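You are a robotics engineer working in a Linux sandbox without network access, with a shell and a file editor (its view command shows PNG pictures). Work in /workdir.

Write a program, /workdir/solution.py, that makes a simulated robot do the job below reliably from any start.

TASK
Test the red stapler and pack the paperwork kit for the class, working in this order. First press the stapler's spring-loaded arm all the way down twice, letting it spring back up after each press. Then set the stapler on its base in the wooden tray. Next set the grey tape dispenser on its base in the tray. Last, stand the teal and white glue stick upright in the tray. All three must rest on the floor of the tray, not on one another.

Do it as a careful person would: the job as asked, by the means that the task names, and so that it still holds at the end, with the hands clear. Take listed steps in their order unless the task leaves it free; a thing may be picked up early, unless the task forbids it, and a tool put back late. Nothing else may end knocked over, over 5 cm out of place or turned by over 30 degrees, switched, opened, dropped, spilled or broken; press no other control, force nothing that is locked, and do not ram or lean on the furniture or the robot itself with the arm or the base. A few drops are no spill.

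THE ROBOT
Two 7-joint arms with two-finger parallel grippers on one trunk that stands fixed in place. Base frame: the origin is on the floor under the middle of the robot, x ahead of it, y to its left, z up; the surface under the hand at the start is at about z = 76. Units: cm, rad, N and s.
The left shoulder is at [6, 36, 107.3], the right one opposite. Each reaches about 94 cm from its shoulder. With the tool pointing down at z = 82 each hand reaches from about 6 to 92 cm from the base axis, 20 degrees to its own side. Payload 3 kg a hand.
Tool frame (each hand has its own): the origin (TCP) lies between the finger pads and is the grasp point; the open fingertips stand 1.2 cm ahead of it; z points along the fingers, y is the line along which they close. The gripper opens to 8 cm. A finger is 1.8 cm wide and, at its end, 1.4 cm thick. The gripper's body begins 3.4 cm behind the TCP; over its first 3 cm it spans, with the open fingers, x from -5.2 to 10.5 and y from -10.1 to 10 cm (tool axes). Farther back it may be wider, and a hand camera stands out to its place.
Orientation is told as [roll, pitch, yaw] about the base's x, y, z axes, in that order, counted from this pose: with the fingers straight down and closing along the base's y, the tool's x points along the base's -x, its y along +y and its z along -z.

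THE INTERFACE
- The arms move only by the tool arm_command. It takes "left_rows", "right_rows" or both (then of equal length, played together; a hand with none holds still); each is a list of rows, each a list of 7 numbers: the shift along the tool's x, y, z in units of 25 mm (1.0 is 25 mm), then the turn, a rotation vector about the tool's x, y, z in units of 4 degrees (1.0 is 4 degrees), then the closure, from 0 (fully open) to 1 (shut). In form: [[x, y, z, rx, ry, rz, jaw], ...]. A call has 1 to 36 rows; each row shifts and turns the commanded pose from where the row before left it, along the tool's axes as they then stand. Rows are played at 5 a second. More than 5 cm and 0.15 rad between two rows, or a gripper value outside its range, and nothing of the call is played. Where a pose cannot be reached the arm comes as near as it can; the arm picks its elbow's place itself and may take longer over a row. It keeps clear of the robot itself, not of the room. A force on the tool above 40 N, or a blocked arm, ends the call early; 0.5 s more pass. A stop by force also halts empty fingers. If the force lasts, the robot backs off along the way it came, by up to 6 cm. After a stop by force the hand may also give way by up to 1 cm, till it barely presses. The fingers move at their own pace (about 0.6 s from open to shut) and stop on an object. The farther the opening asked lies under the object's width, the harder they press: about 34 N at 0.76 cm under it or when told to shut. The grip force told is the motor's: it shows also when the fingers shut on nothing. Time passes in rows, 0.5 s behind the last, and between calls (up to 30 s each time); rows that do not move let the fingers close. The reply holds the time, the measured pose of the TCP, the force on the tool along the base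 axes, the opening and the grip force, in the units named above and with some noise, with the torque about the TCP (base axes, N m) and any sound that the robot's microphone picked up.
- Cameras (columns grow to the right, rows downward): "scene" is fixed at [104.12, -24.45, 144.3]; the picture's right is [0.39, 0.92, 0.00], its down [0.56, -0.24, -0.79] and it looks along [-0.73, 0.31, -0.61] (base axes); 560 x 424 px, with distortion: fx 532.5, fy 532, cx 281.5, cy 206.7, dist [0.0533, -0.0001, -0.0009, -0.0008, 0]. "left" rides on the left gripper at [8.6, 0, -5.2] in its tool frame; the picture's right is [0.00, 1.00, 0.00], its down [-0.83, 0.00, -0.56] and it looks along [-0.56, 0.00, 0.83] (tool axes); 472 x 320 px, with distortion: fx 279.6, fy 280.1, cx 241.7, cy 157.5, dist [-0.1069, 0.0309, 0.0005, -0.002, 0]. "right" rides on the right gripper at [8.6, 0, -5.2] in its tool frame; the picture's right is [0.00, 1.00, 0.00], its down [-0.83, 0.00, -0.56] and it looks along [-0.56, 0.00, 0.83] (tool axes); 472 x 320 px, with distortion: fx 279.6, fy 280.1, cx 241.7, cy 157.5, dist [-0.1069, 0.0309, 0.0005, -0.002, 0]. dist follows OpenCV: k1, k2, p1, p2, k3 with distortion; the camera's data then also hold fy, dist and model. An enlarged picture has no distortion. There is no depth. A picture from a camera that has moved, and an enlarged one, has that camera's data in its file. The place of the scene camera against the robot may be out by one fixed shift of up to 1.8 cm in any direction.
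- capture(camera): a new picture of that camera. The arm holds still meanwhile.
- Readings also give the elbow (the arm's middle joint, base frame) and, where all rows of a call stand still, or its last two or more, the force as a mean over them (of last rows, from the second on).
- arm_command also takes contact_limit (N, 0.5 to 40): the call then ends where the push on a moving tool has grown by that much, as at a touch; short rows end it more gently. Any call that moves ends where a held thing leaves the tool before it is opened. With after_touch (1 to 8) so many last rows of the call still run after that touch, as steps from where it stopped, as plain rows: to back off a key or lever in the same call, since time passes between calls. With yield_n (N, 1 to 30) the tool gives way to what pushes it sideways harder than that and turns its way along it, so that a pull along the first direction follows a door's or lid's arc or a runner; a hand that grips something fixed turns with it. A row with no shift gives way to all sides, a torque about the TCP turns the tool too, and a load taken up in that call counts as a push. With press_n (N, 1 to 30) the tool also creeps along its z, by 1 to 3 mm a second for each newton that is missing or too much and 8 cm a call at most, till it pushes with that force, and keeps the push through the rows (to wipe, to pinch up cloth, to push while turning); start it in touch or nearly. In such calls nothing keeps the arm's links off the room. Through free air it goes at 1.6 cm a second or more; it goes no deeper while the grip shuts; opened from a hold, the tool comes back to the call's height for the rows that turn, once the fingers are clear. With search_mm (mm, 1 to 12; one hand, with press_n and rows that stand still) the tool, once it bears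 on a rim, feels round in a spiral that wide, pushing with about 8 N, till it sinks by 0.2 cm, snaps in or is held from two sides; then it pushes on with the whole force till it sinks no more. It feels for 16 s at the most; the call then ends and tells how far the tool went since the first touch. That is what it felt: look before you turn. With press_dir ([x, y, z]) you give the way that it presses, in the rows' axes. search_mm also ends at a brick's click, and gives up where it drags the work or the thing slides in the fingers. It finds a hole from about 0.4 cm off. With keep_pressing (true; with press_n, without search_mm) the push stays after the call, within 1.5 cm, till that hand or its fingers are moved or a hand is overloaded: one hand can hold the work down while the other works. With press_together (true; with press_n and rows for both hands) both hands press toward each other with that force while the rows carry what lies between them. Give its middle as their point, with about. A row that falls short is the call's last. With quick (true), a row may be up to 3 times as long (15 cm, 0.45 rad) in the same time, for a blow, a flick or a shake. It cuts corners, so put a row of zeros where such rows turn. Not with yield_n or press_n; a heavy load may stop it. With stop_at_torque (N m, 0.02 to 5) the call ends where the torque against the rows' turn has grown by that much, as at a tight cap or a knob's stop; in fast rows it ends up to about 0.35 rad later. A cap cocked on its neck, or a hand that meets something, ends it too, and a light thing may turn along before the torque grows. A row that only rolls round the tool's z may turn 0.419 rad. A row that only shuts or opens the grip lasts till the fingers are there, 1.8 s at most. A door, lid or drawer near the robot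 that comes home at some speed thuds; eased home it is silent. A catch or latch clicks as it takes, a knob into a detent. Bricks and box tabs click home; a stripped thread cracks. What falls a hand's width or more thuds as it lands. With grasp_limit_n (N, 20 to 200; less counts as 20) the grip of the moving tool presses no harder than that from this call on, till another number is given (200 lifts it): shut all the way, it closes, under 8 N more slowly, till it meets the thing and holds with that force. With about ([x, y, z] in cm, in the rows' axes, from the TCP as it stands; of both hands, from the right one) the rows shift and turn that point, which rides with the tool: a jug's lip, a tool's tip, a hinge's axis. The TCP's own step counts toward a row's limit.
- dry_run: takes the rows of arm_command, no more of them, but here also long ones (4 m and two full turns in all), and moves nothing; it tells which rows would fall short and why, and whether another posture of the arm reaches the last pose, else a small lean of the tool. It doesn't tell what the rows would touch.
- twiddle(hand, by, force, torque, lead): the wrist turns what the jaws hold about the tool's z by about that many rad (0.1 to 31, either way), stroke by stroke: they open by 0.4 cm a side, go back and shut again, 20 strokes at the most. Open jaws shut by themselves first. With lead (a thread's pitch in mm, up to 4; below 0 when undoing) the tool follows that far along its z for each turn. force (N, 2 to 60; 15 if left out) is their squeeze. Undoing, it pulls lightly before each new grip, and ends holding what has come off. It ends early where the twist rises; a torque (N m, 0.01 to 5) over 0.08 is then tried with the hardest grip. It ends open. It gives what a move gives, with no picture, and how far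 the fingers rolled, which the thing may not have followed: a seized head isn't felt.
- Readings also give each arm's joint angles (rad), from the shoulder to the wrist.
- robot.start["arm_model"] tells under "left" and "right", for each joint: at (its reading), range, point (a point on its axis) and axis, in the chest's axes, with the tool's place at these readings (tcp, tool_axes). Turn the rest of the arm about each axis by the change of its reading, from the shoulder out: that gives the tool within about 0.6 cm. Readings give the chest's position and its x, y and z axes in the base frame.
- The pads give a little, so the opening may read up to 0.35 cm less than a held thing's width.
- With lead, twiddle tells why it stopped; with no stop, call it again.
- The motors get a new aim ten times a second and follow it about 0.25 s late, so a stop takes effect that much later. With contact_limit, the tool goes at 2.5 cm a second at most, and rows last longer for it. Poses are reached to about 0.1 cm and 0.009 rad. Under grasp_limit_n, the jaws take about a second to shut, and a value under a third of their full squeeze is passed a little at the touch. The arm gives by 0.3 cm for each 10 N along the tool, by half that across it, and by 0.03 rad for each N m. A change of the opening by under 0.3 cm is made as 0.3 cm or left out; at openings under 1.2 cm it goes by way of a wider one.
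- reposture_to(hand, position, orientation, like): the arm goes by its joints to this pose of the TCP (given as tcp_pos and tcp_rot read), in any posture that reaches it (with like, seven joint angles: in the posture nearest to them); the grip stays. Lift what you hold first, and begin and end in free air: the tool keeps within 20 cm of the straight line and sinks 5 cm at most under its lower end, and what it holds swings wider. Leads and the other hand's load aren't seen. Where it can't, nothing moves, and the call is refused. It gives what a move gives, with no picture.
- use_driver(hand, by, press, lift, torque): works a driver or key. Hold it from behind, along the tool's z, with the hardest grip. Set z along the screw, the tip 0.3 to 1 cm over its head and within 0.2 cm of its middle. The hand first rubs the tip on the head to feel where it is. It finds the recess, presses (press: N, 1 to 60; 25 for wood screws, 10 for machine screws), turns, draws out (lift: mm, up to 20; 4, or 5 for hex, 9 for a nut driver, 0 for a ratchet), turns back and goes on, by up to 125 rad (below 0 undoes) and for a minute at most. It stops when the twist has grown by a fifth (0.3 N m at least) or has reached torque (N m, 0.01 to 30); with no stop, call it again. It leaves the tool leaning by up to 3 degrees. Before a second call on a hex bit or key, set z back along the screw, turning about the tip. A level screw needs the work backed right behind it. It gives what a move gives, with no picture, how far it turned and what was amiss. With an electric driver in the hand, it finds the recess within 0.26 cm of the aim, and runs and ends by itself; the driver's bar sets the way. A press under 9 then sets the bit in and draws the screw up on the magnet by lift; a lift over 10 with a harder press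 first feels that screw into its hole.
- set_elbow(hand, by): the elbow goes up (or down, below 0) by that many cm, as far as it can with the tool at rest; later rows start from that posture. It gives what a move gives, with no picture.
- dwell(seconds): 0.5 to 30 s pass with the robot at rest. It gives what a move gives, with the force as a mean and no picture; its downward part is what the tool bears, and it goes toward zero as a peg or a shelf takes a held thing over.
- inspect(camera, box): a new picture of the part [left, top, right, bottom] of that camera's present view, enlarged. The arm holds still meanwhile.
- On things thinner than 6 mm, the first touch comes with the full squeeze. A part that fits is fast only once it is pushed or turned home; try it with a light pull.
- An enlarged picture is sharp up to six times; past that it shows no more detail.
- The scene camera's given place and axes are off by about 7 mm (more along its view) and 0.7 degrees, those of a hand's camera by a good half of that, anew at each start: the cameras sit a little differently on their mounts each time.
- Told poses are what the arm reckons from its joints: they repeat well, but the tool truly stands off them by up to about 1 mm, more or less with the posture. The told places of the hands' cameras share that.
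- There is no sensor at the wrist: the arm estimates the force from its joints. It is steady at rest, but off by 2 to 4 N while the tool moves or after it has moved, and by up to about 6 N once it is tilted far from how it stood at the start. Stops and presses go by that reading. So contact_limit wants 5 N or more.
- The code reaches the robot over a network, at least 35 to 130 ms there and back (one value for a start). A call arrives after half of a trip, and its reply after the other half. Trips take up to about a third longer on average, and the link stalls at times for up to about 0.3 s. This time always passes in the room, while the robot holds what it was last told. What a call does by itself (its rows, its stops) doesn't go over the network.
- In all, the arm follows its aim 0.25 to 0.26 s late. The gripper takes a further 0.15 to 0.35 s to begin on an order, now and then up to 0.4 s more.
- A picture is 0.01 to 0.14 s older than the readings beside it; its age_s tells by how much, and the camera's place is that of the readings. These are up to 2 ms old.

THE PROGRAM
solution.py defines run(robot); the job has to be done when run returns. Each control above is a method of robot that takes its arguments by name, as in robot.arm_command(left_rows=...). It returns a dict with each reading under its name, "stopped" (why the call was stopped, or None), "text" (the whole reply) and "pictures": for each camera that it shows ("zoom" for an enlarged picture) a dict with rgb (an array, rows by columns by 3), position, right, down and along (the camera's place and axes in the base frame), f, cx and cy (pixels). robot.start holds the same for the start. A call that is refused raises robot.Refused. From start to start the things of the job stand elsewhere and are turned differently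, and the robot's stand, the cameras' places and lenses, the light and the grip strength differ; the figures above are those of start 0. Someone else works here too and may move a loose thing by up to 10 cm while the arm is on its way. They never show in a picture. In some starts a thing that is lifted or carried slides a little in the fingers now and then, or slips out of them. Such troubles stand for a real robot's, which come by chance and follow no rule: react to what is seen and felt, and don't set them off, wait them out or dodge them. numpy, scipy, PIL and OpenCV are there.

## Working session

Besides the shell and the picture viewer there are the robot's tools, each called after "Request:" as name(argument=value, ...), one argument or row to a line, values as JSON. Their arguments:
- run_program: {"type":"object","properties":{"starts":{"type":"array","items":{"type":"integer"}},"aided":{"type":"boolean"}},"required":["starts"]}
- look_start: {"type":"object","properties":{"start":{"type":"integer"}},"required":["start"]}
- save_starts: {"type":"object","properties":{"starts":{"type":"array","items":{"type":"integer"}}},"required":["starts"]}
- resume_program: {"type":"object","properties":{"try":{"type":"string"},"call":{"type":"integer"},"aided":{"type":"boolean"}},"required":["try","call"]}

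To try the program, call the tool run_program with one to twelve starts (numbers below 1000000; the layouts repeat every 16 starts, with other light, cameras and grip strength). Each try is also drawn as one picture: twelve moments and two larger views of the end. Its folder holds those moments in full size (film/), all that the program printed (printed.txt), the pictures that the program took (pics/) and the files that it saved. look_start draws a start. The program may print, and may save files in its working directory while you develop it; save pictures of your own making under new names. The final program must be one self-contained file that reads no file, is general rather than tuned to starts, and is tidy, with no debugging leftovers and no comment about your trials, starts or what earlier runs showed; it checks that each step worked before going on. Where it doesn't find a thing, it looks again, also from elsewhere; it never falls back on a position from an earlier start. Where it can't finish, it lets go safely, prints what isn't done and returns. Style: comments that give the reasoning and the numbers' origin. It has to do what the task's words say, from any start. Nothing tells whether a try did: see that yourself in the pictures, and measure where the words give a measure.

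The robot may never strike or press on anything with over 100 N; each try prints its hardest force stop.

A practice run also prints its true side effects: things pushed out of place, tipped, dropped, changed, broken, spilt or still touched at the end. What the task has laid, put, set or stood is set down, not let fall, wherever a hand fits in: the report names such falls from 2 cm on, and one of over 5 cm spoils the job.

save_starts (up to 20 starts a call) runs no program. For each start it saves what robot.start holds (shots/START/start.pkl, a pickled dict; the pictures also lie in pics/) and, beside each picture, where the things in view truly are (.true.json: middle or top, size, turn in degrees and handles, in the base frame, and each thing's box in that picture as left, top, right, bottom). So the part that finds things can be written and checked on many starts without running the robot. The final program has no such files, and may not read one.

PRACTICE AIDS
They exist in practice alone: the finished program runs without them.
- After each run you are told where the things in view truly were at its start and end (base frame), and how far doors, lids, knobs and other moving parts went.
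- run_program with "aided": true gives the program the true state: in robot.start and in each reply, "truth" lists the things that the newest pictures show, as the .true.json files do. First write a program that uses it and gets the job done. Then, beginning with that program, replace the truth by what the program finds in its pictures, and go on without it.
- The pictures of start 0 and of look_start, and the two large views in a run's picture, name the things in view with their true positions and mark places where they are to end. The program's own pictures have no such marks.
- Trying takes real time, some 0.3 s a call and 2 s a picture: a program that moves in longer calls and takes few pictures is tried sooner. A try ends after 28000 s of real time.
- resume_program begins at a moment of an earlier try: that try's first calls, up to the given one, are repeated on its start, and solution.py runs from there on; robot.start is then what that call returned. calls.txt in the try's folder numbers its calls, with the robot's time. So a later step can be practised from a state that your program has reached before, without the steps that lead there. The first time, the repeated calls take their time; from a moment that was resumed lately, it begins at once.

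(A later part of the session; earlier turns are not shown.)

```bash
cd /workdir && cat src/d_mount.py src/e_find.py src/f_arms.py
```

```text
# ---------------------------------------------------------------- the cameras' mounts
# The told place of a hand camera is off by some 4 mm and 0.4 degrees, too much for a dispenser that has
# 1.1 cm of room between the fingers. The error follows from two facts: a spot on the table is the same
# spot in every view, and the fingers are where the tool is.

PAD_CORNER = np.array([0.9, 0.97, -0.43])   # where a dark pad meets its white finger, from the pad's middle


def table_matches(views):
    """Patches of the table top that two views both show, as (view, pixels, other view, its pixels)."""
    corner, cell, shape = np.array([35.0, -55.0]), 0.15, (470, 730)
    half, reach = 10, 14                    # in cells: a patch is 3 cm wide and is sought 2 cm around
    far = half + reach
    flat = []
    for view in views:
        grey, seen = view.from_above(np.log(view.rgb.mean(2) + 12), TABLE, corner, shape, cell)
        detail = cv2.GaussianBlur(grey, (0, 0), 1.0) - cv2.GaussianBlur(grey, (0, 0), 4.0)
        seen = cv2.erode(seen.astype(np.uint8), np.ones((2 * half + 9,) * 2, np.uint8), borderValue=0)
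        seen[:far] = seen[-far:] = seen[:, :far] = seen[:, -far:] = 0
        flat.append((detail, seen))
    matches = []
    for i, j in itertools.combinations(range(len(views)), 2):
        (a, seen_a), (b, seen_b) = flat[i], flat[j]
        spots = cv2.goodFeaturesToTrack(a, 150, 0.001, 9, mask=seen_a & seen_b, blockSize=9)
        pairs = []
        for x, y in ([] if spots is None else spots.reshape(-1, 2).astype(int)):
            score = cv2.matchTemplate(b[y - far:y + far + 1, x - far:x + far + 1],
                                      a[y - half:y + half + 1, x - half:x + half + 1], cv2.TM_CCOEFF_NORMED)
            _, best, _, (u, v) = cv2.minMaxLoc(score)
            if best > 0.7 and 0 < u < 2 * reach and 0 < v < 2 * reach:
                du, dv = vertex(*score[v, u - 1:u + 2]), vertex(*score[v - 1:v + 2, u])
                pairs.append([[x, y], [x + u - reach + du, y + v - reach + dv]])
        if pairs:
            points = np.dstack([corner + cell * np.array(pairs), np.full((len(pairs), 2), TABLE)])
            matches.append((views[i], views[i].project(points[:, 0]), views[j], views[j].project(points[:, 1])))
    return matches


def pad_corners(views):
    """Where one hand's camera shows the corner of each pad, as (view, point, pixel)."""
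    view, cell = views[0], 0.03
    # The fingers stand still in the picture, so the mean of the views blurs only what is behind them.
    level = np.mean([np.log(each.rgb.mean(2) + 8) for each in views], axis=0).astype(np.float32)
    # The pattern is a step from dark to bright along the two edges that meet there: one upright, one slanted.
    out, down = np.meshgrid(*[np.arange(-50, 51) * cell] * 2)
    slant = (down + out) / math.sqrt(2)
    pattern = (np.sign(out) * (abs(out) < 0.2) * (down < -0.1) * (down > -1.35)
               + np.sign(slant.round(6)) * (abs(slant) < 0.2) * (down - out > 0.15) * (down - out < 1.5))
    out, down = np.meshgrid(*[np.arange(-90, 91) * cell] * 2)
    found = []
    for side in (-1, 1):
        corner = (PAD_CORNER + [0, view.opening / 2, 0]) * [1, side, 1]
        pixels = view.project(apply(view.tool, corner + np.dstack([0 * out, side * out, -down])))
        face = sample(level, np.clip(pixels, 0, np.array(view.size) - 1))
        score = cv2.matchTemplate(face, (pattern - pattern.mean()).astype(np.float32), cv2.TM_CCORR)
        _, best, _, (u, v) = cv2.minMaxLoc(score / (pattern > 0).sum())
        if best > 0.4:                      # white against black gives about 1
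            found.append((view, apply(view.tool, corner), pixels[v + 50, u + 50]))
    return found


def calibrate(views):
    """The mount of each hand's camera, from views of the table taken with the fingers open."""
    own = {hand: [view for view in views if view.hand == hand] for hand in ("left", "right")}
    matches, corners = table_matches(views), pad_corners(own["left"]) + pad_corners(own["right"])
    spread = np.tile([0.3] * 3 + [0.006] * 3, 2)        # the stated errors, for each axis

    def mounts(x):
        return dict(zip(own, (x * spread).reshape(2, 6)))

    def gaps(x):
        mount = mounts(x)
        table = [a.on_table(in_a, a.camera(mount[a.hand])) - b.on_table(in_b, b.camera(mount[b.hand]))
                 for a, in_a, b, in_b in matches]
        pads = [(view.project(point, view.camera(mount[view.hand])) - pixel) * 0.03     # cm per pixel there
                for view, point, pixel in corners]
        return np.vstack([gap[:, :2] for gap in table] + pads + [np.zeros((0, 2))])

    x = np.zeros(12)
    noise = np.full((len(gaps(x)), 1), 0.3)
    noise[len(noise) - len(corners):] = 0.025
    # The shrinking scale weeds out patches that lie above or below the table, and shadows that have moved.
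    for scale in (1.0, 0.6, 0.4, 0.25, 0.15, 0.1, 0.1, 0.1):
        weight = 1 / (1 + (gaps(x) ** 2).sum(1, keepdims=True) / scale ** 2) / noise
        x = least_squares(lambda y: np.r_[(gaps(y) * weight).ravel(), y], x, max_nfev=3).x
    return mounts(x)
# ---------------------------------------------------------------- finding the things

# For points on a thing's outline: the way each must move to go outward in the picture, how far off the
# colour's edge is, how sharp that edge is, how much colour lies beyond, the size of a pixel there, and
# the share of the whole outline that the point stands for.
Edges = namedtuple("Edges", "points pull gap strength spill pixel share")
Sighting = namedtuple("Sighting", "score shown pose")
NOTHING = Sighting(0.0, 0.0, None)

# The ways in which a fit may move a thing, as rows of shift and turn, each as large as is to be expected.
FREE = np.diag([2.0, 2.0, 1.5, 0.25, 0.25, 0.3])
SLIDING = FREE[[0, 1, 5]]


def hull(view, points):
    """The corners of a convex part's outline in a view, as 3-D points in order."""
    return points[cv2.convexHull(view.project(points).astype(np.float32), returnPoints=False).ravel()]


def silhouette(view, thing, pose):
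    """The pixels in which the thing's colour should show: its parts painted from far to near."""
    mask = np.zeros(view.valid.shape, np.uint8)
    parts = [(apply(pose, part), 1) for part in thing.coloured] + [(apply(pose, part), 0) for part in thing.plain]
    for points, value in sorted(parts, key=lambda part: -np.linalg.norm(part[0].mean(0) - view.position)):
        corners = np.clip(view.project(hull(view, points)), -5000, 5000)
        cv2.fillConvexPoly(mask, (corners * 16).round().astype(np.int32), value, cv2.LINE_8, 4)
    return mask


def outline(view, parts, pose):
    """Points at most 4 mm apart round the parts, and the outward normal of each in the picture."""
    points, normals = [], []
    for part in parts:
        corners = hull(view, apply(pose, part))
        sides = np.roll(corners, -1, 0) - corners
        pixels = view.project(corners)
        steps = np.roll(pixels, -1, 0) - pixels
        lengths = np.linalg.norm(sides, axis=1) + 1e-9
        ends = np.cumsum(lengths)
        at = np.arange(0, ends[-1], min(0.4, ends[-1] / 80))
        k = np.searchsorted(ends, at)
        points.append(corners[k] + sides[k] * (1 - (ends[k] - at) / lengths[k])[:, None])
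        normals.append(np.c_[steps[k, 1], -steps[k, 0]] / (np.linalg.norm(steps[k], axis=1, keepdims=True) + 1e-9))
    return np.vstack(points), np.vstack(normals)


def view_edges(view, thing, pose, reach):
    """Seeks the colour's edge within `reach` cm to either side of each visible point of the outline."""
    points, normals = outline(view, thing.coloured, pose)
    at = view.project(points)
    across = at[:, None] + normals[:, None] * np.array([[-2.0], [2.0]])
    inner, outer = sample(silhouette(view, thing, pose), across).T
    covered = (inner == outer) & (sample(view.inside, across).min(1) > 0)       # by another of its parts

    pixel = np.maximum((points - view.position) @ view.axes[:, 2], 1.0) / view.lens[0, 0]
    step = np.maximum(reach / pixel / 8, 0.6)
    line = at[:, None] + (normals * step[:, None])[:, None] * np.arange(-12, 13)[:, None]
    value, valid = sample(view.colour(thing.colour), line), sample(view.valid, line)
    windows = np.lib.stride_tricks.sliding_window_view
    usable = windows(valid, 7, axis=1).min(2)
    drop = windows(value, 7, axis=1) @ np.array([0.2, 0.4, 0.4, 0.0, -0.4, -0.4, -0.2]) * usable
    k = 1 + np.argmax(drop[:, 1:-1] * (1 - 0.4 * np.linspace(-1, 1, 17) ** 2), axis=1)    # near edges first
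    before, peak, after = (drop[np.arange(len(k)), k + shift] for shift in (-1, 0, 1))

    slant = ((at - view.lens[:2, 2]) / view.lens[0, 0] * normals).sum(1)
    found = Edges(points, np.c_[normals, -slant] @ view.axes.T, (k - 9 + vertex(before, peak, after)) * step * pixel,
                  np.clip((peak - 0.15) / 0.4, 0, 1), (value * valid)[:, -6:].mean(1), pixel,
                  np.full(len(k), 1 / max((~covered).sum(), 1)))
    telling = (inner > outer) & (usable[:, 9] > 0)
    if thing is DISPENSER:                  # in the sun, the pale tape glares white
        telling &= (sample(view.glare, line[:, 4:11]).max(1) == 0) | (value[:, 4:11].min(1) > 0.3)
    if thing is TRAY:                       # the room's floor has its colour and shows behind the robot's side
        telling &= (found.spill < 0.5) | (found.pull[:, 0] > -0.3)
    return Edges(*(column[telling] for column in found))


def edges(views, thing, pose, reach):
    return Edges(*map(np.concatenate, zip(*(view_edges(view, thing, pose, reach) for view in views))))


def judge(views, thing, pose):
    """How well the views bear the pose out (1 is perfect), and how many whole outlines' worth they show."""
    found = edges(views, thing, pose, 0.8)
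    if len(found.gap) < 8:
        return Sighting(0.0, 0.0, pose)
    value = found.strength * np.exp(-0.5 * (found.gap / np.hypot(0.2, 1.8 * found.pixel)) ** 2)
    if thing is not TRAY:
        value -= found.spill
    weight = 1 / np.maximum(found.pixel, 0.05)
    # The short ends must count as much as the long sides, or a thing shifted lengthwise would pass.
    side = np.round((np.arctan2(found.pull[:, 1], found.pull[:, 0]) - heading(pose)) / (math.pi / 2)) % 4
    sides = [np.average(value[side == k], weights=weight[side == k]) for k in range(4) if (side == k).sum() >= 4]
    inside = np.concatenate([view.colour(thing.colour)[silhouette(view, thing, pose) * view.valid > view.glare]
                             for view in views])
    filled = min(1.0, (inside > 0.3).sum() / max(0.8 * len(inside), 1))         # a fifth may be lost to glints
    return Sighting(filled * min(np.average(value, weights=weight), np.mean(sides or [0.0])), found.share.sum(), pose)


def fit(views, thing, pose, freedom=SLIDING):
    """Moves the pose till the thing's outline lies on its colour's edges in all the views."""
    moved = np.zeros(len(freedom))
    for reach in (1.5, 1.5, 0.8, 0.8, 0.4, 0.4):
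        found = edges(views, thing, pose, reach)
        rows = np.c_[found.pull, np.cross(found.points - pose.p, found.pull)] @ freedom.T
        noise = np.hypot(0.1, 1.5 * found.pixel)        # 1 mm in the shapes, 1.5 pixels in the pictures
        x = np.zeros(len(freedom))
        for soften in (3.0, 1.5, 1.0):
            miss = (found.gap - rows @ x) / (np.maximum(noise, reach / 4) * soften)
            weight = found.strength / (3 * noise * (1 + miss ** 2)) ** 2        # neighbours err together: 3
            x = np.linalg.solve(rows.T @ (rows * weight[:, None]) + np.eye(len(x)),
                                rows.T @ (found.gap * weight) - moved)
        moved += x
        pose = Pose(pose.p + x @ freedom[:, :3], turn(x @ freedom[:, 3:]) @ pose.R)
    return judge(views, thing, pose)


def guesses(views, thing, rest):
    """Rough poses for a thing that rests like `rest`: where a patch of its colour has its size, from above."""
    points = apply(rest, np.vstack(thing.coloured))
    low, high = points.min(0), points.max(0)
    middle, (length, width, _) = (low + high) / 2, high - low
    corner, cell, shape = np.array([30.0, -75.0]), 0.5, (150, 300)              # all that the hands can reach
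    layers = [view.from_above(view.colour(thing.colour), high[2] - 1.2, corner, shape, cell) for view in views]
    heat = sum(layer * seen for layer, seen in layers) / (sum(seen for _, seen in layers) + 0.3)
    radius = math.ceil((math.hypot(length, width) / 2 + 2) / cell)
    x, y = np.meshgrid(*[np.arange(-radius, radius + 1) * cell] * 2)
    is_round = abs(length - width) < 0.5
    yaws = np.radians([0] if is_round else range(0, 180, 10))
    scores = []
    for yaw in yaws:
        out = np.maximum(abs(x * math.cos(yaw) + y * math.sin(yaw)) - length / 2,
                         abs(y * math.cos(yaw) - x * math.sin(yaw)) - width / 2)
        patch, band = out <= 0, (out > 0.5) & (out < 2)
        scores.append(cv2.filter2D(heat, -1, patch / patch.sum() - band / band.sum(), borderType=cv2.BORDER_CONSTANT))
    best, which = np.max(scores, axis=0), np.argmax(scores, axis=0)
    for _ in range(4):
        _, score, _, (u, v) = cv2.minMaxLoc(best)
        if score < 0.1:
            return
        cv2.circle(best, (u, v), round(max(4, 0.7 * width) / cell), 0, -1)
        for flip in (0,) if is_round or thing is TRAY else (0, math.pi):
            place = standing(*(corner + cell * np.array([u, v])), yaws[which[v, u]] + flip, 0.0)
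            yield compose(place, Pose(rest.p - middle * [1, 1, 0], rest.R))


def barrel_contrast(views, pose):
    """How much brighter it is inside than outside the outline of the glue stick's white barrel."""
    steps = []
    for view in views:
        points, normals = outline(view, [BARREL], pose)
        across = view.project(points)[:, None] + normals[:, None] * np.array([[-3.0], [3.0]])
        inner, outer = sample(np.log(view.rgb.min(2) + 8), across).T
        steps += list(np.clip(inner - outer, -0.4, 0.4) * sample(view.valid, across).min(1))
    return np.mean(steps)


def merit(sighting):
    """A lookalike at the rim of one picture must not beat a thing that several pictures show."""
    return sighting.score * min(sighting.shown / 1.5, 1.0)


def supported(pose, tray):
    """The pose on the table, or raised onto the tray's floor if it lies within the walls."""
    return Pose(pose.p + BOARD * UP * within_walls(pose.p, tray, 0.0), pose.R)


def locate(views, thing, poses):
    """The best sighting of a thing anywhere in the views, given the poses last known."""
    starts = list(guesses(views, thing, standing(0, 0, 0)))
    if thing in poses:
        starts.append(standing(*poses[thing].p[:2], heading(poses[thing])))
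    if thing is TRAY:
        views = [view.without(points for points, _ in obstacles(poses, TRAY)) for view in views]
    else:
        starts = [supported(pose, poses[TRAY]) for pose in starts]
    sightings = sorted((fit(views, thing, pose) for pose in starts), key=merit, reverse=True)
    if thing is TRAY or thing not in poses or merit(sightings[0]) > 0.8:
        return sightings[0] if sightings else NOTHING
    return locate_fallen(views, thing, poses, sightings)


def locate_fallen(views, thing, poses, sightings):
    """A thing that has slipped may lie on its side or rest askew on the tray's rim, not far from where it fell."""
    if thing is GLUE:
        starts = [supported(pose, poses[TRAY]) for pose in guesses(views, thing, LYING)
                  if np.linalg.norm(pose.p - poses[thing].p) < 35]
        sightings = sorted(sightings + [fit(views, thing, pose) for pose in starts], key=merit, reverse=True)
    best = sightings[0]
    starts = [Pose(each.pose.p + lift * UP, each.pose.R) for each in sightings[:3] for lift in (0.0, 1.8)]
    askew = max((fit(views, thing, fit(views, thing, pose, FREE).pose, FREE) for pose in starts), key=merit)
    # More freedom always fits a little better. It has to fit far better where there is nothing to lean on.
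    margin = 0.1 if clearance(solids(thing, best.pose), obstacles(poses, thing)) < 0.3 else 0.25
    if merit(askew) > merit(best) + margin and displacement(thing, askew.pose, best.pose) > 1.2:
        best = askew
    if thing is GLUE and is_lying(best.pose):
        # The cap looks alike from both ends, so the barrel must tell which way round it lies.
        reverse = compose(best.pose, Pose((CAP[:, 2].min() + CAP[:, 2].max()) * UP, turn([math.pi, 0, 0])))
        best = best._replace(pose=max((best.pose, reverse), key=lambda pose: barrel_contrast(views, pose)))
    return best
# ---------------------------------------------------------------- the arms
# An aim is [x, y, z, yaw, pitch] of the TCP. The fingers always close along a level line; a pitch below
# zero leans them forward. The yaw is not wrapped, so that a straight way between two aims never winds
# the wrist through its stop.

SIDES = {"left": 1, "right": -1}
TOOL_DOWN = np.diag([-1.0, 1.0, -1.0])      # the tool's axes with the fingers straight down
CAMERA, CAMERA_LOOKS = np.array([8.6, 0.0, -5.2]), np.array([-0.56, 0.0, 0.83])     # in the tool frame
OPEN = 8.0
TOUCH = 7.0                                 # N; the force reading wanders by up to 4 N while the arm moves


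class Setback(Exception):
    """A step did not go as planned."""


def shoulder(hand):
    return np.array([6.0, 36.0 * SIDES[hand], 107.3])


def easy_yaw(hand, point):
    """The yaw in the middle of the wrist's range: 45 degrees inward of the arm's own bearing."""
    x, y = point[:2] - shoulder(hand)[:2]
    return math.atan2(y, x) - SIDES[hand] * math.pi / 4


def tool_pose(aim):
    return Pose(aim[:3], turn([0, 0, aim[3]]) @ turn([0, aim[4], 0]) @ TOOL_DOWN)


def aim_for(hand, pose):
    """The aim that comes nearest to a pose of the tool."""
    yaw, easy = math.atan2(-pose.R[0, 1], pose.R[1, 1]), easy_yaw(hand, pose.p)
    fingers = pose.R[:, 2] @ turn([0, 0, yaw])
    return np.r_[pose.p, easy + wrap(yaw - easy), math.atan2(-fingers[0], -fingers[2])]


def raised(aim, height):
    return aim + np.r_[height * UP, 0, 0]


def backed(aim, back, aside=0.0):
    """The aim drawn back along the fingers, and shifted toward the camera's side."""
    return np.r_[apply(tool_pose(aim), [aside, 0, -back]), aim[3:]]


def effort(hand, aim):
    """Near 0 for an easy aim; grows toward the limits of the arm, and is endless beyond them."""
    # From the arm model: the wrist lies 20.7 cm behind the TCP and 8.8 cm toward the arm, it gets 71.9 cm
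    # from the shoulder, and the last joint turns 2.87 rad either way.
    pose = tool_pose(aim)
    to_shoulder = (shoulder(hand) - pose.p) @ pose.R + [0, 0, 20.7]
    reach = math.hypot(math.hypot(*to_shoulder[:2]) - 8.8, to_shoulder[2])
    twist = abs(aim[3] - easy_yaw(hand, aim))
    if reach > 70.5 or twist > 2.6 or abs(aim[4]) > 1.25:       # leaning farther, the wrist would hit the table
        return math.inf
    across = max(0.0, -SIDES[hand] * aim[1]) / 40
    return (reach / 70.5) ** 2 + (reach / 70.5) ** 20 + (twist / 2.6) ** 4 + 2 * aim[4] ** 2 + across


class Arms:
    """Moves the hands by absolute aims, works the fingers and takes the pictures."""

    def __init__(self, robot):
        self.robot, self.readings = robot, dict(robot.start)
        self.closure = dict.fromkeys(SIDES, 0.0)
        self.mounts = dict.fromkeys(SIDES, np.zeros(6))

    def call(self, control, **arguments):
        try:
            reply = getattr(self.robot, control)(**arguments)
        except self.robot.Refused as refusal:
            raise Setback(f"{control} was refused: {refusal}") from refusal
        self.readings.update({key: reply[key] for key in self.readings.keys() & reply.keys()})
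        return reply

    def pose(self, hand):
        turned = Rotation.from_euler("xyz", self.readings[hand + "_tcp_rot"]).as_matrix()
        return Pose(np.array(self.readings[hand + "_tcp_pos"], float), turned @ TOOL_DOWN)

    def aim(self, hand):
        return aim_for(hand, self.pose(hand))

    def opening(self, hand):
        return self.readings[hand + "_width"]

    def still(self, hand, count=1):
        return [[0.0] * 6 + [self.closure[hand]]] * count

    def rows(self, hand, aims, step, swing):
        """Rows of at most `step` cm and `swing` rad that lead straight through the aims."""
        rows, pose, here = [], self.pose(hand), self.aim(hand)
        roll = Rotation.from_matrix(pose.R @ tool_pose(here).R.T).as_rotvec()   # any is taken out on the way
        for there in aims:
            angle = np.linalg.norm(there[3:] - here[3:]) + np.linalg.norm(roll)
            count = max(1, math.ceil(max(np.linalg.norm(there[:3] - here[:3]) / step, angle / swing)))
            for share in np.linspace(0, 1, count + 1)[1:]:
                position, axes = tool_pose(here + share * (there - here))
                after = Pose(position, turn((1 - share) * roll) @ axes)
                change, pose = compose(inverse(pose), after), after
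                rotation = Rotation.from_matrix(change.R).as_rotvec(degrees=True)
                rows.append(np.r_[change.p / 2.5, rotation / 4, self.closure[hand]].tolist())
            here, roll = there, np.zeros(3)
        return rows

    def play(self, rows, **options):
        """Plays each hand's rows, in calls of 36, and tells why they were stopped, if they were."""
        count = max(map(len, rows.values()))
        rows = {hand + "_rows": own + self.still(hand, count - len(own)) for hand, own in rows.items()}
        for first in range(0, count, 36):
            reply = self.call("arm_command", **{key: own[first:first + 36] for key, own in rows.items()}, **options)
            if reply["stopped"]:
                return reply["stopped"]
        return None

    def move(self, hand, aim, step=3.5, swing=0.12):
        """Goes through free air. A second go takes out what a load or an earlier push left over."""
        for _ in range(2):
            stopped = self.play({hand: self.rows(hand, [aim], step, swing)})
            if stopped:
                raise Setback(stopped)
            miss = abs(self.aim(hand) - aim)
            if miss[:3].max() < 0.35 and miss[3:].max() < 0.03:
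                return
        if miss[:3].max() > 1.0 or miss[3:].max() > 0.1:
            raise Setback(f"the {hand} hand fell short")

    def feel(self, hand, aim, step, **options):
        """Goes slowly toward the aim and tells whether it touched something on the way."""
        stopped = self.play({hand: self.rows(hand, [aim], step, 0.05)}, contact_limit=TOUCH, **options)
        if stopped and "left the tool" in stopped:
            raise Setback(stopped)
        return bool(stopped)

    def can_reach(self, hand, aims):
        reply = self.call("dry_run", **{hand + "_rows": self.rows(hand, aims, 20.0, 0.6)[:36]})
        return not reply.get(f"{hand} hand would fall short")

    def set_fingers(self, hand, opening, **options):
        self.closure[hand] = float(np.clip(1 - opening / OPEN, 0, 1))
        self.play({hand: self.still(hand)}, **options)

    def look(self, hand):
        view = View(self.call("capture", camera=hand)["pictures"][hand], hand, self.pose(hand), self.opening(hand))
        view.remount(self.mounts[hand])
        return view
```

```bash
cd /workdir && cat src/g_plan.py
```

```text
# ---------------------------------------------------------------- planning
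# There are several ways to do each step: either hand, the camera toward either end, several places in
# the tray. The hand is 20 cm wide and reaches lower than the glue stick's top, so they are ranked by
# the room they leave as well as by the arm's effort.

BODY = box((-5.2, 10.5), (-10.1, 10.1), (-3.4, -12.0))      # the gripper's body in the tool frame
RELEASE = 1.1                               # the fingers open this much wider to let go
WALL_GAP = 1.2                              # room left to the tray's walls, four times the error of 3 mm
Route = namedtuple("Route", "cost way goal slot")


def solids(thing, pose):
    """The boxes that a thing fills, each as (corners, axes)."""
    parts = [thing.corners()]
    if thing is TRAY:
        (x, y), heights = INSIDE, (0, TRAY.size[2])
        parts = [part * [side, side, 1] for side in (-1, 1) for part in (
            box((x, x + BOARD), (-y, y), heights), box((-x - BOARD, x + BOARD), (y, y + BOARD), heights))]
    return [(apply(pose, part), pose.R) for part in parts]


def hand_solids(aim, opening):
    pose = tool_pose(aim)
    return [(apply(pose, part), pose.R) for part in (BODY, finger(opening, -1), finger(opening, 1))]


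def clearance(these, those):
    """The least gap between two sets of solids, measured along their own axes; below 0 they overlap."""
    least = math.inf
    for (a, a_axes), (b, b_axes) in itertools.product(these, those):
        axes = np.hstack([a_axes, b_axes])
        a, b = a @ axes, b @ axes
        least = min(least, np.maximum(a.min(0) - b.max(0), b.min(0) - a.max(0)).max())
    return least


def obstacles(poses, *but):
    return [solid for thing, pose in poses.items() if thing not in but for solid in solids(thing, pose)]


def crowding(these, poses, but):
    """The cost of the gaps to the other things: none from 1.5 cm on, more than any effort under 3 mm."""
    gaps = np.array([clearance(these, solids(thing, pose)) for thing, pose in poses.items() if thing is not but])
    return (np.maximum(1.5 - gaps, 0) + 20 * np.maximum(0.3 - gaps, 0)).sum()


def aims_at(thing, pose, point):
    """All (hand, aim) with the TCP at this point of the thing and the fingers closing across it."""
    target = apply(pose, point)
    if thing is GLUE and is_lying(pose):
        # Standing it up takes a quarter turn, which must begin with as much lean as the hand's body allows:
        # 0.7 with the camera on top, 0.4 with the camera below. The fingertips stay 5 mm off the table.
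        yaw = math.atan2(pose.R[1, 2], pose.R[0, 2])
        turns = [turn([0, 0, yaw + flip]) @ turn([0, pitch, 0]) for flip in (0, math.pi) for pitch in (0.7, 0, -0.4)]
        target = target + 0.55 * UP
    elif thing is GLUE:
        # It is round, so any yaw will do, and the hand may lean to reach a far one.
        turns = [turn([0, 0, yaw]) @ turn([0, pitch, 0])
                 for yaw in np.radians(range(0, 360, 30)) for pitch in (0, -0.25, 0.25, -0.5, 0.5)]
    else:
        turns = [pose.R, pose.R @ turn([0, 0, math.pi])]
    return [(hand, aim_for(hand, Pose(target, R @ TOOL_DOWN))) for hand in SIDES for R in turns]


def ranked(choices, poses, thing, opening):
    """(cost, hand, aim) for the choices within reach, best first."""
    costs = [(effort(hand, aim), hand, aim) for hand, aim in choices]
    return sorted(((cost + crowding(hand_solids(aim, opening), poses, thing), hand, aim)
                   for cost, hand, aim in costs if cost < math.inf), key=lambda choice: choice[0])


def slots(thing, poses):
    """Free places in the tray, as (cost, pose).

    The stapler and the dispenser go into two corners at one end, along the long walls. That leaves 3.6 cm
    between them for a finger, and a strip of 6.5 cm at the other end for the glue stick.
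    """
    tray, around = poses[TRAY], obstacles(poses, thing)
    if thing is GLUE:
        spots = itertools.product((-8.3, -4.0, 0.0, 4.0, 8.3), (-4.0, -2.0, 0.0, 2.0, 4.0))
    else:
        x, y = INSIDE - WALL_GAP - np.array(thing.size[:2]) / 2
        spots = itertools.product((-x, x), (-y, y))
    packed = [apply(inverse(tray), poses[other].p) for other in KIT[:KIT.index(thing)]]
    free = []
    for x, y in spots:
        slot = compose(tray, standing(x, y, 0.0, BOARD))
        gap = clearance(solids(thing, slot), around)
        if gap > 0.5:
            staggered = thing is DISPENSER and x * packed[0][0] < 0
            free.append((5.0 * staggered + (max(0.0, 2.5 - gap) if thing is GLUE else 0.0), slot))
    return sorted(free, key=lambda each: each[0])[:4]


def way_to(start, goal, thing, hold, poses):
    """Aims from above `start` to above `goal`, as low as may be, so that what slips doesn't fall far."""
    # The glue stick can slide 2 cm down its long cap and still be held, so it gets more room over the rim.
    foot = TABLE + TRAY.size[2] + (2.5 if thing is GLUE else 1.6)
    count = 3 + int(np.linalg.norm(goal[:2] - start[:2]) / 2.5 + abs(goal[3] - start[3]) / 0.2)
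    way, around = np.linspace(start, goal, count), obstacles(poses, thing, TRAY)
    for aim in way:
        aim[2] += foot - apply(compose(tool_pose(aim), hold), thing.corners())[:, 2].min()
        while (clearance(solids(thing, compose(tool_pose(aim), hold)), around) < 1.5
               or clearance(hand_solids(aim, thing.width), around) < 0.8):
            aim[2] += 1.0
    heights = np.pad(way[:, 2], 1, "edge")
    way[:, 2] = np.max([heights[:-2], heights[1:-1], heights[2:]], axis=0)      # climb early, come down late
    return way


def routes(hand, start, thing, hold, poses, places):
    """The ways to take a thing, held at `hold` in the tool frame, from the aim `start` to one of the places."""
    goals = []
    for (cost, slot), spin in itertools.product(places, np.radians(range(0, 360, 30 if thing is GLUE else 180))):
        tool = compose(compose(slot, standing(0, 0, spin, 0.0)), inverse(hold))
        goal = aim_for(hand, tool)
        cost += effort(hand, goal) + 0.2 * abs(goal[3] - start[3]) + 0.01 * np.linalg.norm(goal[:2] - start[:2])
        if cost < math.inf and abs(tool.R[2, 1]) < 0.25:            # the fingers must close along a level line
            goals.append((cost + crowding(hand_solids(goal, thing.width + RELEASE), poses, thing), goal))
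    for cost, goal in sorted(goals, key=lambda each: each[0])[:4]:
        way = way_to(start, goal, thing, hold, poses)
        cost += 0.15 * (way[:, 2].max() - goal[2]) + max(effort(hand, aim) for aim in way)
        if cost < math.inf:
            yield Route(cost, way, goal, compose(tool_pose(goal), hold))


def transfers(thing, poses, places):
    """(cost, hand, grasp, route) for the ways to take a thing to one of the places, best first."""
    found = []
    for cost, hand, grasp in ranked(aims_at(thing, poses[thing], thing.grip), poses, thing, OPEN)[:12]:
        hold = compose(inverse(tool_pose(grasp)), poses[thing])
        found += [(cost + route.cost, hand, grasp, route) for route in routes(hand, grasp, thing, hold, poses, places)]
    return sorted(found, key=lambda each: each[0])


def places_for(thing, poses):
    """The thing's slots. The stapler's choice settles the other two, so their cost counts toward it."""
    places = slots(thing, poses)
    if thing is not STAPLER:
        return places
    weighed = []
    for cost, slot in places:
        later = {**poses, STAPLER: slot}
        for other in (DISPENSER, GLUE):
            ways = transfers(other, later, slots(other, later)[:2])
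            cost += ways[0][0] if ways else 50.0
            if ways:
                later[other] = ways[0][3].slot
        weighed.append((cost, slot))
    return weighed


def places_for_fallen_glue(poses, spots):
    """Besides the slots, free spots on the table: the leaning hand may not fit at the tray, or where the stick lies.

    It is then first stood on such a spot, or even laid there so that it can be stood up next.
    """
    upright = slots(GLUE, poses) + [(3.0, spot) for spot in spots]
    lying = []
    for spot, yaw in itertools.product(spots, np.radians(range(0, 360, 60))):
        laid = compose(standing(*spot.p[:2], yaw, 0.0), compose(LYING, Pose(-GLUE.size[2] / 2 * UP, np.eye(3))))
        lying += [(cost, laid) for cost, *_ in transfers(GLUE, {**poses, GLUE: laid}, upright)[:1]]
    return upright + lying
```

```bash
cd /workdir && cat src/h_job.py
```

```text
# ---------------------------------------------------------------- the job

# Both hands look at once, 24 cm to either side of these aims: straight down, then from the left and from
# the right. From some 35 cm up, that shows the table from both arms' sides and each thing several times.
SURVEY = ((57, 0, 112, 0.0, 0.4), (60, 12, 108, -1.2, 0.0), (60, -12, 108, 1.2, 0.0))
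SEARCH = ((55, 0), (55, 35), (55, -35), (80, 0), (75, 35), (75, -35))       # spots that cover the reach
PARK = {hand: np.array([44.0, 54.0 * side, 104.0, -0.6 * side, 0.0]) for hand, side in SIDES.items()}
HOVER = (12.0, 4.0)                         # from this far back and aside, a thing shows whole beyond the fingers
CRUISE = TABLE + 16.0                       # the fingers are then 5 cm over the tallest thing
FOUND = 0.45                                # true sightings score 0.6 or more, lookalikes 0.4 or less
SLIDE = 1.0                                 # a thing may slide this far in the fingers unseen
ATTEMPTS = 8


class Unfinished(Exception):
    """The job can't be taken further."""


class Job:
    def __init__(self, robot):
        self.arms = Arms(robot)
        self.poses = {}                     # where each thing was last seen
        self.holding = None                 # (hand, thing, its pose in the tool frame, the aim it was taken at)
        self.false_alarms = 0               # setbacks in a row after which nothing turned out to have moved
        self.failed = []                    # aims at which a thing could not be taken
        self.presses = 0
        self.packed = set()
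        self.vacated = []                   # free spots on the table

    # ---- moving about

    def rise(self, hand):
        here = self.arms.aim(hand)
        if here[2] < CRUISE - 1:
            # Straight back along the fingers. A stretched arm may fall short; only the height matters.
            above = backed(here, (CRUISE - here[2]) / max(math.cos(here[4]), 0.7))
            stopped = self.arms.play({hand: self.arms.rows(hand, [above], 3.5, 0.12)})
            if self.arms.aim(hand)[2] < CRUISE - 4:
                raise Setback(stopped or f"the {hand} hand can't rise")

    def park(self, hand):
        """Takes a hand out to its own side, clear of all that the other one may have to reach."""
        if np.linalg.norm((self.arms.aim(hand) - PARK[hand])[:3]) > 5:
            self.rise(hand)
            self.arms.move(hand, PARK[hand], 4.5)

    def reachable(self, hand, aims):
        """Makes way for this hand and asks the robot whether it can go through the aims."""
        self.park("left" if hand == "right" else "right")
        self.rise(hand)
        return self.arms.can_reach(hand, aims)

    # ---- looking

    def survey(self):
        views = []
        for aim in SURVEY:
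            self.arms.play({hand: self.arms.rows(hand, [np.add(aim, [0, 24 * side, 0, 0, 0])], 4.0, 0.13)
                            for hand, side in SIDES.items()})
            views += [self.arms.look(hand) for hand in SIDES]
        self.arms.mounts = calibrate(views)
        for view in views:
            view.remount(self.arms.mounts[view.hand])
        for thing in (TRAY, *KIT):
            self.find(thing, views)
        self.vacated = [self.poses[thing] for thing in KIT]

    def sight(self, views, thing):
        """Seeks a thing in the views. If they show it well and from more than one side, its pose is noted."""
        sighting = locate(views, thing, self.poses) if views else NOTHING
        if sighting.shown < (1.0 if thing is TRAY else 1.5):
            return False, sighting
        # No lookalike will lie just where the thing was, so less is asked there.
        unmoved = thing in self.poses and displacement(thing, sighting.pose, self.poses[thing]) < 1.0
        if sighting.score < FOUND - 0.15 * unmoved:
            return False, sighting
        self.poses[thing] = sighting.pose
        return True, sighting

    def look_round(self, spot, distance, twists=(0.9, 0.0, -0.9)):
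        """Views of a spot from several sides, by the hand that gets there more easily."""
        target, options = np.r_[spot[:2], TABLE + 3], {}
        for hand in SIDES:
            aims = []
            for twist in twists:
                tools = [tool_pose(np.r_[target, easy_yaw(hand, target) + (twist + 0.5) * SIDES[hand], pitch])
                         for pitch in (0.0, -0.25, -0.5)]
                tools = [Pose(apply(tool, -CAMERA - distance * CAMERA_LOOKS), tool.R) for tool in tools]
                aims.append(min((aim_for(hand, tool) for tool in tools), key=lambda aim: effort(hand, aim)))
            options[hand] = aims
        hand = min(SIDES, key=lambda hand: sum(min(effort(hand, aim), 9) for aim in options[hand]))
        views = []
        self.arms.set_fingers(hand, OPEN)
        for aim in options[hand]:
            if self.reachable(hand, [aim]):
                self.arms.move(hand, aim)
                views.append(self.arms.look(hand))
        return views

    def find(self, thing, views=()):
        """Finds a thing in these views, else looks again: where it was last seen, then all over the table."""
        sure, sighting = self.sight(views, thing)
        if sure:
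            return
        last = self.poses.get(thing, sighting.pose)
        spots = [np.array(spot, float) for spot in SEARCH]
        if last is not None:
            spots = [last.p[:2]] + sorted(spots, key=lambda spot: np.linalg.norm(spot - last.p[:2]))
        for spot in spots:
            # What shows only at the rim of the views is looked at again from nearer by.
            for distance, twists in ((36 if thing is TRAY else 30, (0.9, 0.0, -0.9)), (34, (-1.3, -0.4, 0.5))):
                views = self.look_round(spot, distance, twists)
                sure, sighting = self.sight(views, thing)
                if sure:
                    return
                if sighting.score < 0.2:
                    break
                spot = sighting.pose.p[:2]
        raise Unfinished(f"the {thing.name} can't be found")

    def confirm(self, hand, thing, tolerance, whole=True):
        """Checks in a new picture that the thing is still in its place; a whole view also refines the place."""
        view = self.arms.look(hand)
        sighting = fit([view], thing, self.poses[thing])
        shift = displacement(thing, sighting.pose, self.poses[thing])
        # A glint can spoil one view again and again: ask less each time that nothing had moved after all.
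        doubt = 0.2 * self.false_alarms
        missing = sighting.score < FOUND - doubt and (whole or sighting.shown > 0.1)
        if missing or (sighting.score > 0.2 + doubt and shift > tolerance):
            raise Setback(f"the {thing.name} is not where it was")
        if whole and sighting.score > FOUND:
            self.poses[thing] = sighting.pose
        return view

    def aim_again(self, hand, aim, thing, point):
        """The aim, brought up to date with the thing's newest pose."""
        choices = [choice for side, choice in aims_at(thing, self.poses[thing], point) if side == hand]
        return min(choices, key=lambda choice: abs(choice - aim)[3:].sum())

    def hover_aim(self, hand, aim, thing):
        middle = apply(self.poses[thing], np.multiply(thing.grip, UP))
        return backed(np.r_[middle, aim[3:]], *HOVER)

    # ---- pressing the stapler

    def press(self):
        """Presses the arm down with the shut fingers, as many times as are still missing."""
        point = np.array([PRESS_AT, 0.0, PRESSED_TOP + 1.2])        # the fingertips are 1.2 cm ahead of the TCP
        for _, hand, aim in ranked(aims_at(STAPLER, self.poses[STAPLER], point), self.poses, STAPLER, 0.0):
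            if self.reachable(hand, [self.hover_aim(hand, aim, STAPLER), aim]):
                break
        else:
            raise Unfinished("the stapler is out of reach")
        self.arms.closure[hand] = 1.0
        self.arms.move(hand, self.hover_aim(hand, aim, STAPLER))
        self.confirm(hand, STAPLER, 1.5)
        while self.presses < 2:
            aim = self.aim_again(hand, aim, STAPLER, point)
            self.arms.move(hand, raised(aim, 4.5))
            if self.arms.feel(hand, raised(aim, 2.3), 0.5):          # the cover at rest is 1.5 cm over the aim
                raise Setback("something is in the way over the stapler")
            self.confirm(hand, STAPLER, 1.5, whole=False)
            self.push_home(hand, aim)
            self.presses += 1
            self.arms.move(hand, raised(aim, 4.5), 1.0)
            self.arms.move(hand, self.hover_aim(hand, aim, STAPLER))
            self.check_sprung_back(hand)

    def push_home(self, hand, aim):
        """Pushes on past the end of the stroke till the stop shows: twice the spring's force, at its height."""
        idle = self.arms.readings[hand + "_wrist_force"][2]
        # The stop is hard, so it is met at 5 mm a second. The arm gives 0.3 cm for each 10 N, hence 0.6 beyond.
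        creep = [[0.0, 0.0, 0.1 / 2.5, 0.0, 0.0, 0.0, 1.0]]
        rows = self.arms.rows(hand, [raised(aim, 0.4)], 0.4, 0.05) + creep * 10
        for _ in range(4):
            self.arms.play({hand: rows + self.arms.still(hand, 3)})
            force = self.arms.readings[hand + "_wrist_force"][2] - idle
            height = self.arms.aim(hand)[2] - aim[2]
            if force > 12 and abs(height) < 0.35:
                return
            if force > 12 or height < -0.35:
                break
            rows = creep * 2
        raise Setback("the stapler's arm was not felt to reach its stop")

    def check_sprung_back(self, hand):
        for _ in range(3):
            view = self.confirm(hand, STAPLER, 2.0)
            pose = self.poses[STAPLER]
            if fit([view], STAPLER, pose).score > fit([view], STAPLER, pressed_down(pose)).score - 0.05:
                return
            self.arms.call("dwell", seconds=1.0)
        raise Unfinished("the stapler's arm stays down")

    # ---- packing

    def pack(self, thing):
        # What only fell into the tray is taken again and set down properly.
        if thing in self.packed and self.stands_in_tray(thing):
            return
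        self.packed.discard(thing)
        hand, grasp, route = self.choose_transfer(thing)
        self.failed.append(grasp)
        self.pick(hand, thing, grasp)
        self.failed.clear()
        goal = self.carry([(0.0, route.slot)])
        self.set_down(goal)
        self.packed.add(thing)
        self.arms.move(hand, self.hover_aim(hand, goal, thing))
        view = self.confirm(hand, thing, 1.5)
        self.check_tray(view)
        if not self.stands_in_tray(thing):
            raise Setback(f"the {thing.name} is not in the tray")

    def choose_transfer(self, thing):
        """The best way to move the thing that the arm can follow to the end, and come away from."""
        if not is_lying(self.poses[thing]):
            places = places_for(thing, self.poses)
        elif thing is GLUE:
            places = places_for_fallen_glue(self.poses, self.vacated)
        else:
            raise Unfinished(f"the {thing.name} lies on its side")
        options = transfers(thing, self.poses, places)
        options.sort(key=lambda option: option[0] + 2 * sum(abs(option[2] - aim).max() < 0.5 for aim in self.failed))
        for _, hand, grasp, route in options[:24]:
            if self.reachable(hand, [self.hover_aim(hand, grasp, thing), grasp, route.way[0], route.way[-1],
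                                     route.goal, backed(route.goal, *HOVER), PARK[hand]]):
                return hand, grasp, route
        raise Unfinished(f"the {thing.name} can't be brought into the tray")

    def pick(self, hand, thing, grasp):
        self.arms.closure[hand] = 0.0
        self.arms.move(hand, self.hover_aim(hand, grasp, thing))
        self.confirm(hand, thing, 1.5)
        self.arms.move(hand, backed(self.aim_again(hand, grasp, thing, thing.grip), 6.0))
        self.confirm(hand, thing, 0.8)
        grasp = self.aim_again(hand, grasp, thing, thing.grip)
        # A stop on the way down may be the force reading's own drift, so it is tried once more.
        if all(self.arms.feel(hand, grasp, 0.5) and self.arms.aim(hand)[2] > grasp[2] + 0.5 for _ in range(2)):
            raise Setback(f"the hand touched something on its way to the {thing.name}")
        self.confirm(hand, thing, 1.2, whole=False)
        self.arms.set_fingers(hand, 0.0, grasp_limit_n=200)         # 200 lifts any limit
        self.arms.play({hand: self.arms.still(hand, 2)})
        if abs(self.arms.opening(hand) - thing.width) > 0.5:
            raise Setback(f"the fingers did not close on the {thing.name}")
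        hold = compose(inverse(tool_pose(np.r_[grasp[:2], self.arms.aim(hand)[2], grasp[3:]])), self.poses[thing])
        # If it leant across the fingers, they have pressed it straight.
        up = hold.R[:, 2]
        straighten = turn(np.cross(up, up * [1, 0, 1]) / math.hypot(up[0], up[2]))
        self.holding = (hand, thing, compose(Pose(np.zeros(3), straighten), hold), grasp)

    def check_hold(self):
        """Looks at the held thing and at the tray, and tells whether either has shifted."""
        hand, thing, hold, grasp = self.holding
        if abs(self.arms.opening(hand) - thing.width) > 0.7:
            raise Setback(f"the {thing.name} has slipped out")
        view = self.arms.look(hand)
        pose = compose(view.tool, hold)
        # Between the pads it can slide two ways and pivot; it can't move across them.
        x, y, z = view.tool.R.T
        freedom = np.array([[*0.7 * x, 0, 0, 0], [*1.5 * z, 0, 0, 0], [*0.15 * y, 0, 0, 0],
                            [*0.12 * np.cross(y, pose.p - view.tool.p), *0.12 * y]])
        starts = [compose(view.tool, compose(Pose(-slide * UP @ view.tool.R, turn([0, pivot, 0])), hold))
                  for slide, pivot in ((0.0, 0.0), (1.2, 0.0), (2.4, 0.0), (1.2, -0.25), (1.2, 0.25))]
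        sighting = max((fit([view], thing, start, freedom) for start in starts), key=lambda each: each.score)
        # One close view tells the depth poorly, so only a clear slide counts; the way has room for less.
        slid = (sighting.score > max(0.7, fit([view], thing, pose, 0.2 * freedom).score + 0.15)
                and displacement(thing, sighting.pose, pose) > SLIDE)
        if slid:
            pose = sighting.pose
            self.holding = (hand, thing, compose(inverse(view.tool), pose), grasp)
        self.poses[thing] = pose
        self.check_tray(view)
        return slid

    def check_tray(self, view):
        view = view.without(points for points, _ in obstacles(self.poses, TRAY))
        sighting = fit([view], TRAY, self.poses[TRAY])
        if sighting.shown > 0.12 and sighting.score < 0.3 - 0.2 * self.false_alarms:
            raise Setback("the tray is not where it was")
        if sighting.shown > 0.55 and sighting.score > 0.6:
            self.poses[TRAY] = sighting.pose

    def carry(self, places):
        """Takes the held thing to above one of the places, and gives the aim at which it will stand there."""
        for _ in range(5):
            hand, thing, hold, _ = self.holding
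            found = routes(hand, self.arms.aim(hand), thing, hold, self.poses, places)
            route = min(found, key=lambda each: each.cost, default=None)
            if route is None:
                break
            for leg in [route.way[:1]] + np.array_split(route.way[1:], math.ceil(len(route.way) / 7)):
                # Gently: 5 cm a second straight up, 10 cm a second along the way.
                stopped = self.arms.play({hand: self.arms.rows(hand, leg, 1.0 if len(leg) == 1 else 2.0, 0.1)})
                if stopped or np.linalg.norm(self.arms.aim(hand)[:3] - leg[-1, :3]) > 1.0:
                    raise Setback(stopped or f"the {hand} hand fell short")
                if self.check_hold():
                    break
            else:
                return route.goal
        raise Setback(f"the {thing.name} can't be set down as it is held")

    def lower(self, hand, goal):
        """Lowers the held thing till it bears on something, and tells how far over the goal that is."""
        if not self.arms.feel(hand, raised(goal, -0.6), 0.25):
            self.arms.feel(hand, raised(goal, -1.5), 0.25)
        before, over = math.inf, self.arms.aim(hand)[2] - goal[2]
        # An early touch may be the force reading's drift, or one end of a thing that has pivoted between the
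        # pads. In the lightest grip that rights itself, 2 mm or more at each touch; a firm stand gives less than 1.
        while 0.5 < over < before - 0.12:
            self.arms.feel(hand, raised(goal, -0.6), 0.25, grasp_limit_n=20)
            before, over = over, self.arms.aim(hand)[2] - goal[2]
        return over

    def set_down(self, goal):
        hand, thing, hold, _ = self.holding
        # The rim is 2.2 cm over the tray's floor. From near that on, a picture must tell a slide from an obstacle.
        if self.lower(hand, goal) > 1.8:
            self.check_hold()
            if apply(self.poses[thing], thing.corners())[:, 2].min() > FLOOR + SLIDE:
                raise Setback(f"the {thing.name} met something on its way down")
        self.let_go(compose(tool_pose(goal), hold))

    def let_go(self, pose):
        hand, thing, _, _ = self.holding
        self.poses[thing], self.holding = pose, None
        self.arms.set_fingers(hand, thing.width + RELEASE)
        self.arms.move(hand, raised(self.arms.aim(hand), 5.0), 1.5)
        self.arms.closure[hand] = 0.0

    def stands_in_tray(self, thing):
        pose = self.poses[thing]
        return (tilt(pose) < 0.1 and abs(pose.p[2] - FLOOR) < 0.5
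                and within_walls(apply(pose, thing.corners()), self.poses[TRAY], 0.6))

    def inspect(self):
        """Looks at the tray from several sides and strikes off what does not stand in it."""
        views = self.look_round(self.poses[TRAY].p, 36)
        for thing in (*self.packed, TRAY):
            self.find(thing, views)
        self.packed = {thing for thing in self.packed if self.stands_in_tray(thing)}

    # ---- coping

    def free_hands(self):
        """Puts what is still held back where it was taken, and lifts both hands, open, off the work."""
        if self.holding:
            hand, thing, hold, grasp = self.holding
            try:
                if abs(self.arms.opening(hand) - thing.width) < 0.7:
                    way = way_to(self.arms.aim(hand), grasp, thing, hold, self.poses)
                    if not self.arms.play({hand: self.arms.rows(hand, way, 1.5, 0.1)}):
                        self.lower(hand, grasp)
                        self.let_go(compose(tool_pose(grasp), hold))
            except Setback:
                pass
            if self.holding:
                self.poses[thing] = compose(self.arms.pose(hand), hold)
                self.holding = None
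        for hand in SIDES:
            if self.arms.aim(hand)[2] < CRUISE - 1:
                if self.arms.opening(hand) > 1.0:
                    self.arms.set_fingers(hand, self.arms.opening(hand) + RELEASE)
                self.rise(hand)

    def recover(self, thing):
        """After a setback: frees the hands, then finds the thing and the tray anew."""
        self.free_hands()
        before = dict(self.poses)
        self.find(thing)
        self.inspect()
        moved = max(displacement(each, before[each], self.poses[each]) for each in (thing, TRAY))
        self.false_alarms = self.false_alarms + 1 if moved < 0.8 else 0

    def persist(self, thing, step):
        self.false_alarms = 0
        for attempt in range(ATTEMPTS):
            try:
                if attempt:
                    self.recover(thing)
                return step()
            except Setback as setback:
                print(f"Setback: {setback}")
        raise Unfinished(f"the {thing.name} gave one setback after another")

    def run(self):
        self.survey()
        self.persist(STAPLER, self.press)
        for _ in range(3):
            for thing in KIT:
                self.persist(thing, lambda: self.pack(thing))
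            self.persist(TRAY, self.inspect)
            if len(self.packed) == len(KIT):
                break
        else:
            raise Unfinished("the kit does not stay in the tray")
        for hand in SIDES:
            self.park(hand)


def run(robot):
    job = Job(robot)
    try:
        job.run()
        print("Done: the stapler is tested and the kit is packed.")
    except (Unfinished, Setback) as reason:
        with contextlib.suppress(Setback):
            job.free_hands()
        missing = ["press the stapler twice"] * (job.presses < 2)
        missing += [f"set the {thing.name} in the tray" for thing in KIT if thing not in job.packed]
        print(f"Stopped, as {reason}. Not done: {'; '.join(missing) or 'clear the hands'}.")
```

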